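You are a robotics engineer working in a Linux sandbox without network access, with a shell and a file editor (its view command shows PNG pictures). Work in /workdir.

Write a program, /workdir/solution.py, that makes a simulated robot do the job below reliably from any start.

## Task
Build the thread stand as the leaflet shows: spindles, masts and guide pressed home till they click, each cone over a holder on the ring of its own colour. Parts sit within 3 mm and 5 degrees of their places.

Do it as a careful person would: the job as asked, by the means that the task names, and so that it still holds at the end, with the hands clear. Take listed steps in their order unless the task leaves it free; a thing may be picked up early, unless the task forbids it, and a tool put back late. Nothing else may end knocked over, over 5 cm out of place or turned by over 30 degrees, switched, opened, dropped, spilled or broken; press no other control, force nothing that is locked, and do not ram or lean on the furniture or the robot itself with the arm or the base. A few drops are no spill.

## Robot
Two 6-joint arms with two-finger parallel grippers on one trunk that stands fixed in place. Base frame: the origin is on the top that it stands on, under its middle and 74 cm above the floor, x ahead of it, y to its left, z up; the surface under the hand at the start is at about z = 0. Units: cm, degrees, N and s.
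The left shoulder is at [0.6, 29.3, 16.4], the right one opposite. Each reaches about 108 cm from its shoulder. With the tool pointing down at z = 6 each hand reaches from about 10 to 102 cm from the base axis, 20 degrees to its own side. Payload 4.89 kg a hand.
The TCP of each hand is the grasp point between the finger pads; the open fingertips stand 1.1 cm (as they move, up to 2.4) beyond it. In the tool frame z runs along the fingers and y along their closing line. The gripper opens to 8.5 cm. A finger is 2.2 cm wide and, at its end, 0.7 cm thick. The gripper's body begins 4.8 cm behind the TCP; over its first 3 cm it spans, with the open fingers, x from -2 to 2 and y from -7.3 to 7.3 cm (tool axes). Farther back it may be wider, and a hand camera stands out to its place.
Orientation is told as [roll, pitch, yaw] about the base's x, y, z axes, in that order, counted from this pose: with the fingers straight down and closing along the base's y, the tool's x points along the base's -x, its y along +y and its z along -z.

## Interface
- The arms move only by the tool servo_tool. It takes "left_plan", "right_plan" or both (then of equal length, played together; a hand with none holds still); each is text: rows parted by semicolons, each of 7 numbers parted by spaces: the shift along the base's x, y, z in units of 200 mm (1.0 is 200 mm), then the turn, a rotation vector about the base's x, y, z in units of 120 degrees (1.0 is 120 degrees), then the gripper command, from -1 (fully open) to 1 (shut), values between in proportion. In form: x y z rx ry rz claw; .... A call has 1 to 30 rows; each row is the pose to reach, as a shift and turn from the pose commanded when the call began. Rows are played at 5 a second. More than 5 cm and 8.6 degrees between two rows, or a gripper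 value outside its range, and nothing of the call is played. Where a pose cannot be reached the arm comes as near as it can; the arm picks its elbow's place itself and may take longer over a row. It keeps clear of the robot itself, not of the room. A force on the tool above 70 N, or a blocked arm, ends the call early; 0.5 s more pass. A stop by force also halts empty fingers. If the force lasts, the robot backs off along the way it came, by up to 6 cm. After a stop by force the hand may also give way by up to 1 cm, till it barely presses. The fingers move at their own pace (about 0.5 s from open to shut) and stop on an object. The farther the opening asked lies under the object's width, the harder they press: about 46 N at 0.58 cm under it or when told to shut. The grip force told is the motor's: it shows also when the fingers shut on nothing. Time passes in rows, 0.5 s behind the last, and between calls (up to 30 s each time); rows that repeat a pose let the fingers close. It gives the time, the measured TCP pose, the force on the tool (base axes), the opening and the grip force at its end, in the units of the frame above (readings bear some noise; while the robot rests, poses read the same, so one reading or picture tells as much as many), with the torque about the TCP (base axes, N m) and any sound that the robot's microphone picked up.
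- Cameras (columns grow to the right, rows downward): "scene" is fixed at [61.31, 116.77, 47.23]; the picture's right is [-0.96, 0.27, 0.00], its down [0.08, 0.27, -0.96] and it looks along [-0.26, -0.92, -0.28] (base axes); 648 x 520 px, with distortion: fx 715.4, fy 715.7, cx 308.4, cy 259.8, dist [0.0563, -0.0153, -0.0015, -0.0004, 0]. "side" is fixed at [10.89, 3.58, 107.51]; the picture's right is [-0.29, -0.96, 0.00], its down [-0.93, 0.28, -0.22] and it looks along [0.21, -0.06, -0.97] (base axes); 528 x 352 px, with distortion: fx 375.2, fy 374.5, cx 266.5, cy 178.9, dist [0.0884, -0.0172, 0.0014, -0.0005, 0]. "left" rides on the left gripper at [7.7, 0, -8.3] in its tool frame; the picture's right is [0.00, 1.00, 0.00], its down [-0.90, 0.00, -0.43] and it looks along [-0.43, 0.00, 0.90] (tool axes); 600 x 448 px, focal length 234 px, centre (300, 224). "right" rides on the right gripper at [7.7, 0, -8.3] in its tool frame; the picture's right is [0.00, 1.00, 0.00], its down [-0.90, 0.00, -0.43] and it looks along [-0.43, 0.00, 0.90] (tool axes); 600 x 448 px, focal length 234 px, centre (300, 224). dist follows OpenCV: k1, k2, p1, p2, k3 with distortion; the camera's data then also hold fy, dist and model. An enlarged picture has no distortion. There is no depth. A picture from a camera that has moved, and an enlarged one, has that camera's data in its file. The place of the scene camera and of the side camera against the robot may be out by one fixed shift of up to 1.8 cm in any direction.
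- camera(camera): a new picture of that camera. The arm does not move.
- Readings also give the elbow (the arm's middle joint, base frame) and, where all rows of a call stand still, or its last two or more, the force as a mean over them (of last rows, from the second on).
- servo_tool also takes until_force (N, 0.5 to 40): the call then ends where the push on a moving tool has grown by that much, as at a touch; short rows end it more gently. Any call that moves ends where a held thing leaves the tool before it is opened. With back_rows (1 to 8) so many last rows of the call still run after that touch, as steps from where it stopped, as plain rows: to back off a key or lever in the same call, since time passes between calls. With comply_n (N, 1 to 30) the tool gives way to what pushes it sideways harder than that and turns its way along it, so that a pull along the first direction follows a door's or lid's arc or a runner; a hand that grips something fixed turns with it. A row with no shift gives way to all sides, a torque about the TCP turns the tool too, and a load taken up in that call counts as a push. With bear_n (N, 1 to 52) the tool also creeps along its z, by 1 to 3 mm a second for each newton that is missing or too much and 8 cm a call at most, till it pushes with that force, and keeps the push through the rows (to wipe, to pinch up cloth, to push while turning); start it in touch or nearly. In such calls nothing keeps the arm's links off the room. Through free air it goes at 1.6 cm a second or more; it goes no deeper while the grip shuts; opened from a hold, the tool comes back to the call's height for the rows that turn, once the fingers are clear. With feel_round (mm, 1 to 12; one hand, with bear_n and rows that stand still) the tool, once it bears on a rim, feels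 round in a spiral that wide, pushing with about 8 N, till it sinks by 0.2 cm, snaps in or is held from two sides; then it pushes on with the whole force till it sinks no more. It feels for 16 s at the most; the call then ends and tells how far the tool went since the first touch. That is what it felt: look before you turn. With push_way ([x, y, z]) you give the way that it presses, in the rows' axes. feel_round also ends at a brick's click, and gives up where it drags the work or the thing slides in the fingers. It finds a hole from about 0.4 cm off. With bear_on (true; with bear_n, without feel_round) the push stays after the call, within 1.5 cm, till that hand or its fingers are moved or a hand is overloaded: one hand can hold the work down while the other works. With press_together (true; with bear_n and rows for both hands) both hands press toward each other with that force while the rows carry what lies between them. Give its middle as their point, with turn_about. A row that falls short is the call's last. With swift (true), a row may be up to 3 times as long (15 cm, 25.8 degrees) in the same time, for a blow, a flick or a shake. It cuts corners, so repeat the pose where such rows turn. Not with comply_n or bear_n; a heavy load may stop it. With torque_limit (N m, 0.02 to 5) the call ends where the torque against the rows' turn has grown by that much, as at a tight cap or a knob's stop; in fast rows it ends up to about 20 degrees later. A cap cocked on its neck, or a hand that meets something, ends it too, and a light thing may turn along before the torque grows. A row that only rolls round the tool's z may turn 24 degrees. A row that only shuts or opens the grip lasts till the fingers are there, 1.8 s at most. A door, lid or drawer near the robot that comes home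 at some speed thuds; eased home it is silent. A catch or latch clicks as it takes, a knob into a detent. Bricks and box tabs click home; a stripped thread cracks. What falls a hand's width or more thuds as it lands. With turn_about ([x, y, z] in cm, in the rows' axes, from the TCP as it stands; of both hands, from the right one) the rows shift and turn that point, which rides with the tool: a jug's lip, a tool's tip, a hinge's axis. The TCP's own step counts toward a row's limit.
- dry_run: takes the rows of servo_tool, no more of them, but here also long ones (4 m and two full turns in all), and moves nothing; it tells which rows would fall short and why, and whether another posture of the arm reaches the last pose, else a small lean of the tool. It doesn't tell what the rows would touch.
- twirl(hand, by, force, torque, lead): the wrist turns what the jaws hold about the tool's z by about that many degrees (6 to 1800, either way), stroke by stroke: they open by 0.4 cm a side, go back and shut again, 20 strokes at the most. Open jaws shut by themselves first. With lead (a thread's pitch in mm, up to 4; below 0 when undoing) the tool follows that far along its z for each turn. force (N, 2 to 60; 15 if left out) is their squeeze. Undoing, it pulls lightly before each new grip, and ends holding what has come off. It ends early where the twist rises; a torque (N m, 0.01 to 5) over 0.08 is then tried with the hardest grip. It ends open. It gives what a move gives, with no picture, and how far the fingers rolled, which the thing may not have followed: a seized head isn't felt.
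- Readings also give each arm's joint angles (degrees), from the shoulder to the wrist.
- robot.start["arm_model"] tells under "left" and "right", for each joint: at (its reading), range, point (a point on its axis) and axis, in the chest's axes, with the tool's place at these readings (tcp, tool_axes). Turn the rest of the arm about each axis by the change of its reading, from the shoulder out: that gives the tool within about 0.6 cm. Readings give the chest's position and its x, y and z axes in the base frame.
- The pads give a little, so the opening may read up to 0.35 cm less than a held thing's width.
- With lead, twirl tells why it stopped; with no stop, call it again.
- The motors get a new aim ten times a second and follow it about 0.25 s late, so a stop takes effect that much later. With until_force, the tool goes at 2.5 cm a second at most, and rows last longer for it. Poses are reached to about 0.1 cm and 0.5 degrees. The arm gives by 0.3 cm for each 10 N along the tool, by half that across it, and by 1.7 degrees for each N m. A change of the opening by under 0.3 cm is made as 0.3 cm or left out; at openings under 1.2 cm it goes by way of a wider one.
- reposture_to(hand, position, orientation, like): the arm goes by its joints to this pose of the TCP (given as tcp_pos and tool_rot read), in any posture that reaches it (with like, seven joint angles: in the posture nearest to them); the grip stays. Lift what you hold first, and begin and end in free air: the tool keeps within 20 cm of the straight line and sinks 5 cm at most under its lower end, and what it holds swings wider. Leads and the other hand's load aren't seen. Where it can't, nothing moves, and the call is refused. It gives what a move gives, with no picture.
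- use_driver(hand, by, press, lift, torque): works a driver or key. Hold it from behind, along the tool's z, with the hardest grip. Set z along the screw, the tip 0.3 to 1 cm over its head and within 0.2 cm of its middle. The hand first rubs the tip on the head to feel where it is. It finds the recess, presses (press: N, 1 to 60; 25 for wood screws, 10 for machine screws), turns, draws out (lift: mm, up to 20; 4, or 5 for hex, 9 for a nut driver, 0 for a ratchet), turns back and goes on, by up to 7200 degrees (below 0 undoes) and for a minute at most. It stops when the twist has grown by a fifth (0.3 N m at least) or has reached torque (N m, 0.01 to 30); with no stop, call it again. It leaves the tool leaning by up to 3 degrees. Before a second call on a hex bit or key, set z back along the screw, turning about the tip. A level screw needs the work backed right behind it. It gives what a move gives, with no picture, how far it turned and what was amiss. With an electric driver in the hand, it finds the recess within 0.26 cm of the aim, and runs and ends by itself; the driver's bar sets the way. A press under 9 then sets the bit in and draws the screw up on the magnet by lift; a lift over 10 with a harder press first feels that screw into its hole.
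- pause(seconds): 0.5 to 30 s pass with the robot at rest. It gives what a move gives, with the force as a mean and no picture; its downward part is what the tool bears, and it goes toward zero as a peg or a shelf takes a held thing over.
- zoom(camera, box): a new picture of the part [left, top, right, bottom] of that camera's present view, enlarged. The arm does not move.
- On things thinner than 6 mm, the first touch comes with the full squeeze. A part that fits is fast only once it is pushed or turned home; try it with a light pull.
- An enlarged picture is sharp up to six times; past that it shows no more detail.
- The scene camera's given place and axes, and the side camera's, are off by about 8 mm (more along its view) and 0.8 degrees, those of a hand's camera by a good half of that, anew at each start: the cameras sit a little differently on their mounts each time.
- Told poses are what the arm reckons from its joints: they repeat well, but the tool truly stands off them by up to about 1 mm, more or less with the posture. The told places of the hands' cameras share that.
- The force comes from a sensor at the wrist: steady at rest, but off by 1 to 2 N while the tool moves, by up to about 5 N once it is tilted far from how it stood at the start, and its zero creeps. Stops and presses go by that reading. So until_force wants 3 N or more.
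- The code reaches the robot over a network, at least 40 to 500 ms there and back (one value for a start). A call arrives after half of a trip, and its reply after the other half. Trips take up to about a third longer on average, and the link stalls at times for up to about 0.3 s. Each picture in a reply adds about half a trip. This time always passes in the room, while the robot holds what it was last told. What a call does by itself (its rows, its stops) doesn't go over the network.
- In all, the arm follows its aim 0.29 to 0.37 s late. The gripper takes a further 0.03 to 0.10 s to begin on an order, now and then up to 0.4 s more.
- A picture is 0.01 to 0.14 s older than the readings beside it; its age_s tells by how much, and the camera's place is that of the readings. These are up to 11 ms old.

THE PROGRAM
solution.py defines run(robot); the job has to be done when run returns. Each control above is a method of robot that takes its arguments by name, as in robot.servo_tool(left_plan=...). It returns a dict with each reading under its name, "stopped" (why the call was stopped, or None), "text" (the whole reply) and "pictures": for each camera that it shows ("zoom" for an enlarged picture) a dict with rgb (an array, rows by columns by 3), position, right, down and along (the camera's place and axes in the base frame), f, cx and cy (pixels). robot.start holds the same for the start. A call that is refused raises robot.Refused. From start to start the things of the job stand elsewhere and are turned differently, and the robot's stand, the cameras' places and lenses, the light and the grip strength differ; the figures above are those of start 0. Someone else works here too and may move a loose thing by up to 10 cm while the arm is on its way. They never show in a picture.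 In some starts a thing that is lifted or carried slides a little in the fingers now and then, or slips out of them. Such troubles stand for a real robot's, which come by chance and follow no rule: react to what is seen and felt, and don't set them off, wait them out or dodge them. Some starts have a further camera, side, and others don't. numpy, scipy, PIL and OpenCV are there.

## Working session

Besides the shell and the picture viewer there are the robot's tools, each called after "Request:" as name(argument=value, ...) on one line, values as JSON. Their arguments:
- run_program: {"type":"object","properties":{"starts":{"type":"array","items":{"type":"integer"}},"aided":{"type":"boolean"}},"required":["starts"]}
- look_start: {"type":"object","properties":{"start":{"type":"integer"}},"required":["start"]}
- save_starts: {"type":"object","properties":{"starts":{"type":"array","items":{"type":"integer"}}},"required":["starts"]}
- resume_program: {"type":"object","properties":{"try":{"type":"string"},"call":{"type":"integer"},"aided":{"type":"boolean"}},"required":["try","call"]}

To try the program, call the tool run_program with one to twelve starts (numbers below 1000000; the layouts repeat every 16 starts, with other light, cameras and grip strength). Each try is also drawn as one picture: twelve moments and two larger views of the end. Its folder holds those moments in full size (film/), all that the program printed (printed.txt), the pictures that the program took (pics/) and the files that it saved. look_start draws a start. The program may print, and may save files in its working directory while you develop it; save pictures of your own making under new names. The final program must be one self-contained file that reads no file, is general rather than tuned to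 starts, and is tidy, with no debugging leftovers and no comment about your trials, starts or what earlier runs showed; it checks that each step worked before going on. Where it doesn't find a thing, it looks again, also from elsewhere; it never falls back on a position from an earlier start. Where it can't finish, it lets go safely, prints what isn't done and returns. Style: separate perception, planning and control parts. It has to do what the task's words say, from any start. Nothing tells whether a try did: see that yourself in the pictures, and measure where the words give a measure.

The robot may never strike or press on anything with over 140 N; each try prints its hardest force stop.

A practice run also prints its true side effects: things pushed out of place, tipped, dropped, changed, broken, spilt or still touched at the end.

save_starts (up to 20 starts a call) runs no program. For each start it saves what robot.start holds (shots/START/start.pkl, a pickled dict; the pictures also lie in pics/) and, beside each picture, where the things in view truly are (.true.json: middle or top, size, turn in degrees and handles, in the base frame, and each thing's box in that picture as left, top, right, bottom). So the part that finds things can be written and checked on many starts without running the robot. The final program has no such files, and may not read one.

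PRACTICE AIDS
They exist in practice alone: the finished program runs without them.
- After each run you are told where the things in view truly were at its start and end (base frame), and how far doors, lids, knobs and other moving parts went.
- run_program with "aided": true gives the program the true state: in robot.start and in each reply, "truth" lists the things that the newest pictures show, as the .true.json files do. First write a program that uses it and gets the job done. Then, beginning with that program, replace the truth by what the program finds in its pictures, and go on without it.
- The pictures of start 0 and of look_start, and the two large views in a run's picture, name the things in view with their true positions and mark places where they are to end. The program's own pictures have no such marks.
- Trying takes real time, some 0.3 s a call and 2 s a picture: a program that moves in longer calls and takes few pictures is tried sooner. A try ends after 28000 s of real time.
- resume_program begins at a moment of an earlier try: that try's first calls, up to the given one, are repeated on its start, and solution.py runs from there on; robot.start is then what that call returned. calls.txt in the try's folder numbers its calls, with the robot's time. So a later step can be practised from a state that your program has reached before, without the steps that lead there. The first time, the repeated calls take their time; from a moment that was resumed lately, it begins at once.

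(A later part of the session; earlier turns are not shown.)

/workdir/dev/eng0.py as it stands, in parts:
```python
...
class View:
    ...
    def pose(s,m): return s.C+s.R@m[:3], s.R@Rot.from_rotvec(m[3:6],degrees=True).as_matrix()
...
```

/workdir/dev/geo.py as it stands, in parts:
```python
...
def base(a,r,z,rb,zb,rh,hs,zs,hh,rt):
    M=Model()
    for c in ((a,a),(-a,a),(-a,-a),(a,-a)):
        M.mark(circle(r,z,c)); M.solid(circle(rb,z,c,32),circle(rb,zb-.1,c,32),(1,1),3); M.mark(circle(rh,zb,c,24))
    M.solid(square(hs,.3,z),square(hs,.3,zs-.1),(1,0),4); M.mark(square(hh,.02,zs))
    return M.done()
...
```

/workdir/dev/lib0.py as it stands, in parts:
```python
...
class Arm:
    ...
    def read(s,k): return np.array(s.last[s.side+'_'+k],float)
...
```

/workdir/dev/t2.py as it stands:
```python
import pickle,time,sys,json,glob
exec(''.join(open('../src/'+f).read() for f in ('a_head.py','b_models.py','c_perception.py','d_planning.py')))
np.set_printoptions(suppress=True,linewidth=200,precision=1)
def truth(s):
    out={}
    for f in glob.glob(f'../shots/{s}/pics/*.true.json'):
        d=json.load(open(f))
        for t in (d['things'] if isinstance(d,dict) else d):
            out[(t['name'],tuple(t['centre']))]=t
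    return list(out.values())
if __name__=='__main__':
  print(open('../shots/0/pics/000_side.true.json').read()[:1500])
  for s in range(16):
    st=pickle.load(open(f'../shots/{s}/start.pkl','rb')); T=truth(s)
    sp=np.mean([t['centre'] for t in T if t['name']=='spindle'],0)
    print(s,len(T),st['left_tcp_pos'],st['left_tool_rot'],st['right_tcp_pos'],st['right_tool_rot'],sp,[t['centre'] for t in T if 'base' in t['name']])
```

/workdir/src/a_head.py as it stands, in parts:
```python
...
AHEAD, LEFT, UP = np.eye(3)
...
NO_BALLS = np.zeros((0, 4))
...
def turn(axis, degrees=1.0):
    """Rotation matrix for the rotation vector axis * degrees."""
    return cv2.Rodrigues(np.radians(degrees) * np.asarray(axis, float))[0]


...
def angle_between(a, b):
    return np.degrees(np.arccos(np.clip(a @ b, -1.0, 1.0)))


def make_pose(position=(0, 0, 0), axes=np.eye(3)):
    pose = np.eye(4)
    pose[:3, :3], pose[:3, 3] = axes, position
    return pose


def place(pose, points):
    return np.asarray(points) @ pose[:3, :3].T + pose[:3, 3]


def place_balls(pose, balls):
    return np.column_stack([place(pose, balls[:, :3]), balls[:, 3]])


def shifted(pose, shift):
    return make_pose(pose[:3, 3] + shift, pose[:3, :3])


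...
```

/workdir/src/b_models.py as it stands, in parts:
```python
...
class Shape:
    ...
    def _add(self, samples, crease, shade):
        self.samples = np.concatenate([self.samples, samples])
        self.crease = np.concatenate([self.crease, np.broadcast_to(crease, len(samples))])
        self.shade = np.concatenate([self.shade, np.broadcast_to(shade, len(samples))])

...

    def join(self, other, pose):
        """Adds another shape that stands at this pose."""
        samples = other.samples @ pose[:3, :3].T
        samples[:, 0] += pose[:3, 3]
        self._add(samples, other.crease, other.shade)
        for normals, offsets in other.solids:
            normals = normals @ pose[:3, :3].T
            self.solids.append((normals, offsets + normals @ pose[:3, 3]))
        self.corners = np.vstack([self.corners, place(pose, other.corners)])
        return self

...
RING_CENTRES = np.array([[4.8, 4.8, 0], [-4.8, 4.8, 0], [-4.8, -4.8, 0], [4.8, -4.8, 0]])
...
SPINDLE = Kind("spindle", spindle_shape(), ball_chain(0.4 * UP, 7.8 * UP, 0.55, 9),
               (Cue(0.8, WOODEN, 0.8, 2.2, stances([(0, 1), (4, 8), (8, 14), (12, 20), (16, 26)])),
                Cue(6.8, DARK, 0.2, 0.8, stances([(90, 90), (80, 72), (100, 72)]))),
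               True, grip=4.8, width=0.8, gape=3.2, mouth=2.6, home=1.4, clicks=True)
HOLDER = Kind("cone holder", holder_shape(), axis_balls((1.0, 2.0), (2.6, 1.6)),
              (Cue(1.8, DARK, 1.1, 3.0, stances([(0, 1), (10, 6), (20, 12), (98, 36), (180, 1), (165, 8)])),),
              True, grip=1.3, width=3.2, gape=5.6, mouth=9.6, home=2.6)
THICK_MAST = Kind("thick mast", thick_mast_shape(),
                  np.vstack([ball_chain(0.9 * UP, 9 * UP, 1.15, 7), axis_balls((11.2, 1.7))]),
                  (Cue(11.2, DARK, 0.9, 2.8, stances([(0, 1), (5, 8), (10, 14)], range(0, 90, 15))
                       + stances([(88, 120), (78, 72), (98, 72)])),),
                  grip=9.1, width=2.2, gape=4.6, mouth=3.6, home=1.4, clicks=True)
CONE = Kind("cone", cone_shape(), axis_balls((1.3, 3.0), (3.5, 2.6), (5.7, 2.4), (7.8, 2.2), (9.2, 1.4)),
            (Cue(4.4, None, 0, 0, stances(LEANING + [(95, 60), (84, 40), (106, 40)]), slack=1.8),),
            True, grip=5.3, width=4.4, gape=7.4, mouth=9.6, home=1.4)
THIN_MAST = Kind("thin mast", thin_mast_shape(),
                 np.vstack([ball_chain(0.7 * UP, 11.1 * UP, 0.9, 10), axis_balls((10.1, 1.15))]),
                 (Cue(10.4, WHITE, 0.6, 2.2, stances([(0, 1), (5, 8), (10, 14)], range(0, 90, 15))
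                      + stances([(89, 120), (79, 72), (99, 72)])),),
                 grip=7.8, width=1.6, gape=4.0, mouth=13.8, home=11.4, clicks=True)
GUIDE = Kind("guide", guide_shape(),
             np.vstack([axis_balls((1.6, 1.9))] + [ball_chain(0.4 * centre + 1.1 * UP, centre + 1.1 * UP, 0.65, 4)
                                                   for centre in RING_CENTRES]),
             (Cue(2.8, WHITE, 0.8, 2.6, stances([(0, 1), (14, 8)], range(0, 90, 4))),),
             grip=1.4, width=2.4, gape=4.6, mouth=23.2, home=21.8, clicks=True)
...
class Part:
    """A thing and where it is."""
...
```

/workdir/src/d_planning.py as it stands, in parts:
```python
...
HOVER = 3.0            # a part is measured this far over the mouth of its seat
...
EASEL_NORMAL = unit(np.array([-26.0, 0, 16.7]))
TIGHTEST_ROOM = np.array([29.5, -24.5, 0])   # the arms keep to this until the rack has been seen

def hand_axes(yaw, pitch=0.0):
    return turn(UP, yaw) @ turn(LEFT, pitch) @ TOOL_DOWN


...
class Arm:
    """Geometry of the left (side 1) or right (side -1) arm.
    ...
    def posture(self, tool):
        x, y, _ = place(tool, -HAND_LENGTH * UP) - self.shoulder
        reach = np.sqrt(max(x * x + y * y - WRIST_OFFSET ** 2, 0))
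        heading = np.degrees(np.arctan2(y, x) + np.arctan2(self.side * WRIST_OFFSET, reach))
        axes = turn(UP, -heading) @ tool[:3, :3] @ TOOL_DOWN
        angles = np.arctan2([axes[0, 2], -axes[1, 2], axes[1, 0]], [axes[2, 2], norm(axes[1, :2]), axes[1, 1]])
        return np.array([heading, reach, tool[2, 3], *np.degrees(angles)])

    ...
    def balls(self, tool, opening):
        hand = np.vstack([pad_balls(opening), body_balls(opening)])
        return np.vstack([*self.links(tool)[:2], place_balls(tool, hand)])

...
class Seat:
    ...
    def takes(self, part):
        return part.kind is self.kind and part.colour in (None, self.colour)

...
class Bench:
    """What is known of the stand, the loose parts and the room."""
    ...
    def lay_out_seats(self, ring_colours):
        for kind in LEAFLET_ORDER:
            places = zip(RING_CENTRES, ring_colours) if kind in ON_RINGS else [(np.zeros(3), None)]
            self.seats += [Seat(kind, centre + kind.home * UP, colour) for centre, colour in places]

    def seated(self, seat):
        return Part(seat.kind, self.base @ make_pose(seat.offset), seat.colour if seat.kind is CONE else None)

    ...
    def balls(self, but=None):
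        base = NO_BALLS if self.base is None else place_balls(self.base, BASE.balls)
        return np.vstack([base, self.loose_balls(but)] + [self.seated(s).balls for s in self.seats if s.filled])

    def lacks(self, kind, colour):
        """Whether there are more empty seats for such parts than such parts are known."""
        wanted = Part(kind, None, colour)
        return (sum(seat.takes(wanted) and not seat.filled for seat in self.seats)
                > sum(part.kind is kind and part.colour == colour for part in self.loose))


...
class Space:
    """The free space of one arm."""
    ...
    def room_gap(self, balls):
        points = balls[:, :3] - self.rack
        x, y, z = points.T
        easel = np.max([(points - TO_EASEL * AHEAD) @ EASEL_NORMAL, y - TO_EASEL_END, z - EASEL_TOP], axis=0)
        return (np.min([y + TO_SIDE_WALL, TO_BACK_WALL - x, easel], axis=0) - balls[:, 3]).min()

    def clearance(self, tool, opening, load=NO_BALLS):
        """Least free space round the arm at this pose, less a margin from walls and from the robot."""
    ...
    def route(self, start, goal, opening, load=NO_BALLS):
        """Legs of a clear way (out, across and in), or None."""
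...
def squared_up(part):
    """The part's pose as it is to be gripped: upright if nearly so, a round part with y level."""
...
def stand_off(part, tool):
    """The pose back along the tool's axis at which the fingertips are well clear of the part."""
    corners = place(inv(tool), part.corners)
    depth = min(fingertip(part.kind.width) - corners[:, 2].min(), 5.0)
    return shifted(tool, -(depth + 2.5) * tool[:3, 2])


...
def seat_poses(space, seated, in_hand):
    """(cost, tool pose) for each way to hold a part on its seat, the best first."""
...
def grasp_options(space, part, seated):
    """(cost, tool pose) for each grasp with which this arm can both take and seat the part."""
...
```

```bash
cd /workdir && python3 - <<'EOF'
import re
p='src/d_planning.py'; s=open(p).read()
s=s.replace("TIGHTEST_ROOM = np.array([29.5, -24.5, 0]) ","TIGHTEST_ROOM = make_pose((29.5, -24.5, 0)) ")
s=s.replace("points = balls[:, :3] - self.rack","points = place(inv(self.rack), balls[:, :3])")
s=s.replace('''    def lacks(self, kind, colour):''','''    def locate_rack(self):
        """Places the room by the row of spindles, once all of them have been seen standing in it."""
        feet = np.array([part.pose[:3, 3] for part in self.loose if part.kind is SPINDLE]).reshape(-1, 3)
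        if len(feet) == len(RING_CENTRES) and np.ptp(feet[:, 0]) < 3:
            yaw = -np.degrees(np.polyfit(feet[:, 1], feet[:, 0], 1)[0])
            self.rack = make_pose(feet.mean(axis=0) * (1, 1, 0), turn(UP, yaw))

    def lacks(self, kind, colour):''')
s+='''def watch_poses(arm, bench):
    """Poses from which an idle hand watches the stand from its own side, the best first."""
    x, y, _ = (36, 0, 0) if bench.base is None else bench.base[:3, 3]
    return [make_pose((max(x, 35), y + arm.side * distance, 35), hand_axes(-90 * arm.side, -15))
            for distance in (34, 31, 28, 25, 22)]


'''
open(p,'w').write(s)
p='src/b_models.py'; s=open(p).read()
s=s.replace('''    def join(self, other, pose):
        """Adds another shape that stands at this pose."""
        samples = other.samples @ pose[:3, :3].T
        samples[:, 0] += pose[:3, 3]
        self._add(samples, other.crease, other.shade)
''','''    def join(self, other, pose, with_edges=True):
        """Adds another shape that stands at this pose."""
        if with_edges:
            samples = other.samples @ pose[:3, :3].T
            samples[:, 0] += pose[:3, 3]
            self._add(samples, other.crease, other.shade)
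''')
open(p,'w').write(s)
EOF
cat > dev/t3.py <<'EOF'
from t2 import *
KIND={'spindle':SPINDLE,'cone holder':HOLDER,'thread cone':CONE,'thick mast':THICK_MAST,'thin mast':THIN_MAST,'thread guide':GUIDE}
def bench_of(s,rng):
    T=truth(s); b=Bench()
    for t in T:
        if 'base' in t['name']: b.base=make_pose(np.array(t['centre'])*(1,1,0),turn(UP,t['yaw'])); continue
        k=KIND[t['name']]; a=rng.uniform(0,6.28); R=turn((np.cos(a),np.sin(a),0),t['tilt'])@turn(UP,t['yaw'])
        b.loose.append(Part(k,make_pose(t['centre']-R@k.middle,R)))
    b.lay_out_seats([None]*4); b.locate_rack(); return b
ARMS=[Arm(1),Arm(-1)]
if __name__=='__main__':
  for s in map(int,sys.argv[1:]) if sys.argv[1:] else range(16):
    rng=np.random.default_rng(s); b=bench_of(s,rng); t0=time.time()
    park={}
    for a in ARMS:
        park[a]=next(p for p in watch_poses(a,b) if Space(a,b.balls(),NO_BALLS,b.rack).clearance(p,8.5)>0.5)
    print('start',s,[p[:3,3] for p in park.values()])
    for seat in b.seats:
        part=next(p for p in b.loose if seat.takes(p)); opts=[]
        for a,o in (ARMS,ARMS[::-1]):
            sp=Space(a,b.balls(part),o.balls(park[o],8.5),b.rack)
            opts+=[(c,t,a,sp) for c,t in grasp_options(sp,part,b.seated(seat))]
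        opts.sort(key=lambda o:o[0]); ok=False
        for k,(c,t,a,sp) in enumerate(opts[:12]):
            ih=inv(t)@squared_up(part); load=place_balls(ih,part.kind.balls); K=part.kind
            st=seat_poses(sp,b.seated(seat),ih)[0]
            r1=sp.route(park[a],stand_off(part,t),K.gape); r2=sp.route(shifted(t,2.5*UP),shifted(st[1],(K.mouth-K.home+HOVER)*UP),K.width,load)
            if r1 and r2: ok=True;break
        if not ok: print('   FAIL',part.kind.name,part.middle,len(opts),opts and (bool(r1),bool(r2)))
        elif k or c>22 or angle_between(t[:3,2],-UP)>5: print('   ',k,part.kind.name,part.middle,'side',a.side,'cost %.0f seat %.0f'%(c,st[0]),'lean %.0f'%angle_between(t[:3,2],-part.pose[:3,2]),a.posture(t),'clr %.1f %.1f'%(sp.clearance(t,K.gape),sp.clearance(st[1],K.gape)))
        b.loose.remove(part); seat.filled=True
    print('   time %.0f'%(time.time()-t0))
EOF
cd dev && OMP_NUM_THREADS=1 python3 t3.py
```

```text
start 0 [array([35. , 29.6, 35. ]), array([ 35. , -38.4,  35. ])]
    0 cone holder [  8.4 -21.3   1.8] side -1 cost 18 seat 1 lean 15 [48.  23.2  3.8 14.7 -3.1 11.6] clr 2.1 1.7
    0 cone holder [ 18.8 -41.6   2.2] side -1 cost 56 seat 4 lean 45 [ -22.4   19.8    4.    21.4  -20.1 -138.8] clr 1.8 1.5
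    0 cone [38.9 40.   5.6] side 1 cost 5 seat 1 lean 0 [ 9.6 31.7  7.9 -0.8 13.  86.3] clr 6.4 2.7
    0 cone [53.4 23.3  5.6] side 1 cost 2 seat 1 lean 0 [ -6.1  42.7   7.9 -14.   -0.3  -1.4] clr 3.1 1.8
    0 guide [ 8.1 23.   1.6] side 1 cost 19 seat 1 lean 15 [-53.8  21.7   4.   12.    9.  -36.3] clr 2.4 1.8
   time 13
start 1 [array([35. , 34.9, 35. ]), array([ 35. , -33.1,  35. ])]
    0 cone holder [ 18.5 -31.6   2.3] side -1 cost 11 seat 3 lean 0 [   1.4   21.5    4.    19.7   -7.3 -160.5] clr 3.7 1.4
    1 cone holder [ 18.4 -18.1   2.3] side -1 cost 23 seat 1 lean 15 [ 28.7  19.9   4.2  -4.5   3.8 -15.4] clr 3.4 1.7
    0 cone [34.5 45.3  5.6] side 1 cost 4 seat 1 lean 0 [25.9 23.2  7.9 -8.5  8.5 44.8] clr 3.4 1.8
    0 guide [11.4 26.9  1.6] side 1 cost 23 seat 1 lean 15 [-31.2  17.9   4.   13.    7.6 150. ] clr 1.8 1.8
   time 10
start 2 [array([35. , 33.6, 35. ]), array([ 35. , -34.4,  35. ])]
    0 cone holder [ 19.6 -13.2   2.2] side -1 cost 15 seat 3 lean 0 [33.2 33.   3.9 13.2  7.2  1.8] clr 1.4 1.4
    0 cone holder [ 23.3 -31.    2.6] side -1 cost 18 seat 1 lean 15 [-1.9 23.   4.6 14.4 -4.3 16.3] clr 2.1 1.7
    0 cone holder [  7.1 -16.8   1.8] side -1 cost 17 seat 1 lean 15 [56.5 28.   3.8 15.  -0.9  3.4] clr 3.1 1.7
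    0 cone [53.1 34.3  5.7] side 1 cost 4 seat 0 lean 0 [ -1.4  49.9   8.    5.9  14.9 -68. ] clr 4.1 1.8
    0 guide [ 8.3 24.3  1.6] side 1 cost 23 seat 0 lean 15 [-48.3  20.2   4.   12.8   7.8 149.2] clr 4.1 1.8
   time 11
start 3 [array([35. , 38.1, 35. ]), array([ 35. , -29.9,  35. ])]
    0 cone holder [ 16.7 -19.8   1.8] side -1 cost 18 seat 2 lean 15 [31.  27.   3.8 15.   0.3 -1. ] clr 3.1 1.6
    0 cone holder [ 18.6 -34.8   2.2] side -1 cost 24 seat 2 lean 15 [ 18.3  21.2   4.1  17.6 -24.4  44.7] clr 2.3 1.7
    0 guide [21.1 37.8  2.4] side 1 cost 26 seat 1 lean 15 [ 23.8  17.5   4.8  12.7   8.1 148.1] clr 1.5 1.8
   time 10
start 4 [array([40.6, 32.7, 35. ]), array([ 40.6, -35.3,  35. ])]
    0 cone holder [  7.9 -27.1   1.8] side -1 cost 38 seat 1 lean 35 [ 51.5  25.8   3.7  32.7 -13.2  19.6] clr 2.3 1.7
    0 cone holder [ 17.6 -31.3   1.8] side -1 cost 23 seat 1 lean 15 [  10.    17.4    3.8    9.8  -11.4 -131. ] clr 2.6 1.7
   FAIL cone holder [ 20.4 -12.8   2.2] 45 (False, False)
    0 guide [11.7 26.   1.6] side 1 cost 23 seat 0 lean 15 [-33.   19.1   4.   13.2   7.2 151.9] clr 2.9 1.8
   time 15
start 5 [array([35. , 34.8, 35. ]), array([ 35. , -33.2,  35. ])]
    0 cone holder [ 17.8 -25.4   1.8] side -1 cost 20 seat 1 lean 15 [ 31.6  22.1   3.8   8.  -12.7  57.6] clr 1.8 1.7
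    0 cone holder [ 23.  -40.4   2.6] side -1 cost 20 seat 1 lean 15 [-21.   17.9   4.6   6.2 -13.7  65.2] clr 2.9 1.7
    0 cone [43.6 44.6  5.6] side 1 cost 1 seat 0 lean 0 [28.3 40.4  7.9 13.2 -4.7 19.1] clr 6.8 2.7
    0 guide [23.9 35.1  2.4] side 1 cost 18 seat 0 lean 15 [  7.9  21.7   4.8  11.6   9.6 -39. ] clr 2.7 1.8
   time 11
start 6 [array([36.8, 33.9, 35. ]), array([ 36.8, -34.1,  35. ])]
    0 cone holder [ 17.5 -31.7   2.2] side -1 cost 47 seat 3 lean 35 [ 12.2  19.    4.1  13.8 -14.5  57.6] clr 1.6 1.6
    0 cone holder [ 20.4 -39.9   2.6] side -1 cost 30 seat 1 lean 25 [-10.9  19.6   4.6  14.6 -20.5  53.2] clr 1.9 1.8
    0 cone [41.6 44.7  5.7] side 1 cost 1 seat 0 lean 0 [29.7 39.3  8.  15.5 -4.1 14.5] clr 5.3 2.9
    0 cone [53.2 35.4  5.7] side 1 cost 4 seat 2 lean 0 [ 15.9  40.    8.   -8.  -12.7 -57.3] clr 4.0 1.8
    0 guide [19.7 28.3  2.2] side 1 cost 39 seat 1 lean 25 [-19.1  23.7   4.5  15.7  10.8   0.9] clr 2.4 1.8
   time 13
start 7 [array([35. , 35.1, 35. ]), array([ 35. , -32.9,  35. ])]
    4 cone holder [  3.6 -18.6   1.8] side 1 cost 52 seat 3 lean 35 [-68.5  46.7   3.7 -23.5 -26.7 -45.8] clr 0.9 1.6
    0 cone holder [ 21.4 -31.9   2.6] side -1 cost 19 seat 1 lean 15 [ 3.4 20.7  4.6 11.3 -9.9 40.6] clr 2.0 1.7
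    0 cone holder [  0.1 -28.    1.8] side -1 cost 48 seat 2 lean 45 [66.8 27.8  3.6 44.7 -5.8  5.8] clr 2.5 1.6
    0 guide [18.6 30.6  2.4] side 1 cost 20 seat 0 lean 15 [-15.4  17.9   4.8   6.6  13.5 -63.8] clr 2.6 1.8
   time 14
start 8 [array([35. , 33.4, 35. ]), array([ 35. , -34.6,  35. ])]
    0 cone holder [ 18.5 -41.9   2.2] side -1 cost 23 seat 1 lean 15 [ -19.8   20.1    4.1   20.5  -20.9 -136.4] clr 1.9 1.7
    0 cone holder [ 17.5 -27.4   1.8] side -1 cost 19 seat 1 lean 15 [21.3 21.   3.8 11.8 -9.3 37.7] clr 1.9 1.7
    0 guide [21.9 33.   2.4] side 1 cost 19 seat 0 lean 15 [ -2.4  20.1   4.8   9.2  11.9 -51.6] clr 2.9 1.8
   time 11
start 9 [array([35., 33., 35.]), array([ 35., -35.,  35.])]
    1 cone holder [ 16.8 -32.3   1.8] side -1 cost 31 seat 1 lean 25 [ 21.6  19.8   3.8  15.5 -19.8  50.7] clr 1.6 1.8
    0 guide [19.6 33.7  2.4] side 1 cost 23 seat 0 lean 15 [  5.3  17.8   4.8  12.    9.  143.6] clr 2.1 1.8
   time 10
start 10 [array([35. , 34.5, 35. ]), array([ 35. , -33.5,  35. ])]
    0 cone holder [ 17.4 -30.8   1.8] side -1 cost 23 seat 1 lean 15 [  14.9   17.1    3.8    7.6  -13.  -120.8] clr 2.4 1.7
    0 guide [19.4 25.6  2.2] side 1 cost 27 seat 0 lean 15 [-23.4  20.3   4.5   4.2   7.6  19.8] clr 1.8 1.8
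   time 9
start 11 [array([35. , 23.3, 35. ]), array([ 35. , -44.7,  35. ])]
    0 cone holder [ 22.  -30.    2.6] side -1 cost 19 seat 2 lean 15 [ 4.6 22.7  4.6 13.6 -6.4 24.6] clr 2.3 1.6
    0 cone holder [ 17.7 -36.    1.8] side -1 cost 33 seat 2 lean 25 [   5.2   18.2    3.8   15.1  -20.2 -127.9] clr 1.9 1.8
    0 cone [47.7  0.4  5.4] side 1 cost 6 seat 2 lean 0 [-28.5  54.8   7.7  -3.8  -7.  -61.6] clr 3.7 2.7
    0 cone [37.1 35.4  5.6] side 1 cost 2 seat 0 lean 0 [  5.6  33.6   7.9   7.3   8.3 -48.3] clr 6.7 2.5
   time 11
start 12 [array([38.9, 35.8, 35. ]), array([ 38.9, -32.2,  35. ])]
    0 cone holder [ 30.  -14.7   2.2] side -1 cost 5 seat 3 lean 0 [ 22.4  39.2   3.9  14.9   6.  -21.4] clr 3.4 1.4
    0 cone [52.8 37.2  5.6] side 1 cost 4 seat 0 lean 0 [  4.7  49.8   7.9   7.9  10.4 -52.6] clr 6.3 1.8
    0 guide [20.  31.6  2.4] side 1 cost 23 seat 0 lean 15 [ -4.5  19.6   4.8  11.5   9.7 140.5] clr 4.1 1.8
   time 9
start 13 [array([35. , 34.1, 35. ]), array([ 35. , -33.9,  35. ])]
    0 cone holder [ 18.8 -32.1   2.2] side -1 cost 46 seat 3 lean 35 [  -2.    19.4    4.1   17.5   -7.6 -157.3] clr 2.2 1.7
    0 cone [53.8 37.6  5.6] side 1 cost 5 seat 0 lean 0 [ 4.2 47.   7.9 -0.7 12.  86.7] clr 4.7 2.6
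    0 guide [14.2 23.8  1.6] side 1 cost 18 seat 1 lean 15 [-35.2  22.7   4.   13.    7.6 -29.9] clr 2.7 1.8
   time 11
start 14 [array([35.5, 31.7, 35. ]), array([ 35.5, -36.3,  35. ])]
    11 cone holder [ 14.  -12.4   1.8] side 1 cost 11 seat 4 lean 0 [-67.5  53.3   3.6   0.   -0.   22.5] clr 1.4 1.4
    0 cone holder [ 17.6 -25.2   1.8] side -1 cost 19 seat 1 lean 15 [ 29.6  22.9   3.8  10.7 -10.6  44.4] clr 2.1 1.7
    0 cone holder [ 20.6 -31.6   2.6] side -1 cost 19 seat 1 lean 15 [  7.7  19.8   4.6   9.3 -11.8  51.4] clr 2.4 1.7
   FAIL cone holder [ 16.4 -18.5   1.8] 33 (False, False)
    0 cone [39.8 11.8  5.6] side 1 cost 4 seat 0 lean 0 [-18.3  44.5   7.9   6.4 -10.2  57.6] clr 3.9 2.7
    0 cone [53.3 30.2  5.6] side 1 cost 1 seat 0 lean 0 [  4.4  39.7   7.9 -14.4  -4.2 -16.1] clr 3.5 1.8
   time 16
start 15 [array([35.5, 19.8, 35. ]), array([ 35.5, -48.2,  35. ])]
    0 cone holder [ 21.8 -43.5   2.6] side -1 cost 22 seat 1 lean 15 [ -34.3   16.7    4.6    6.6  -13.5 -116.5] clr 2.2 1.7
    0 cone holder [  8.8 -22.3   1.8] side -1 cost 18 seat 1 lean 15 [49.5 22.6  3.8 13.6 -6.4 24.7] clr 2.2 1.7
    0 cone [36.5 33.8  5.6] side 1 cost 2 seat 0 lean 0 [  2.1  35.1   7.9  10.9   8.8 -38.6] clr 6.7 1.8
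   time 10
```

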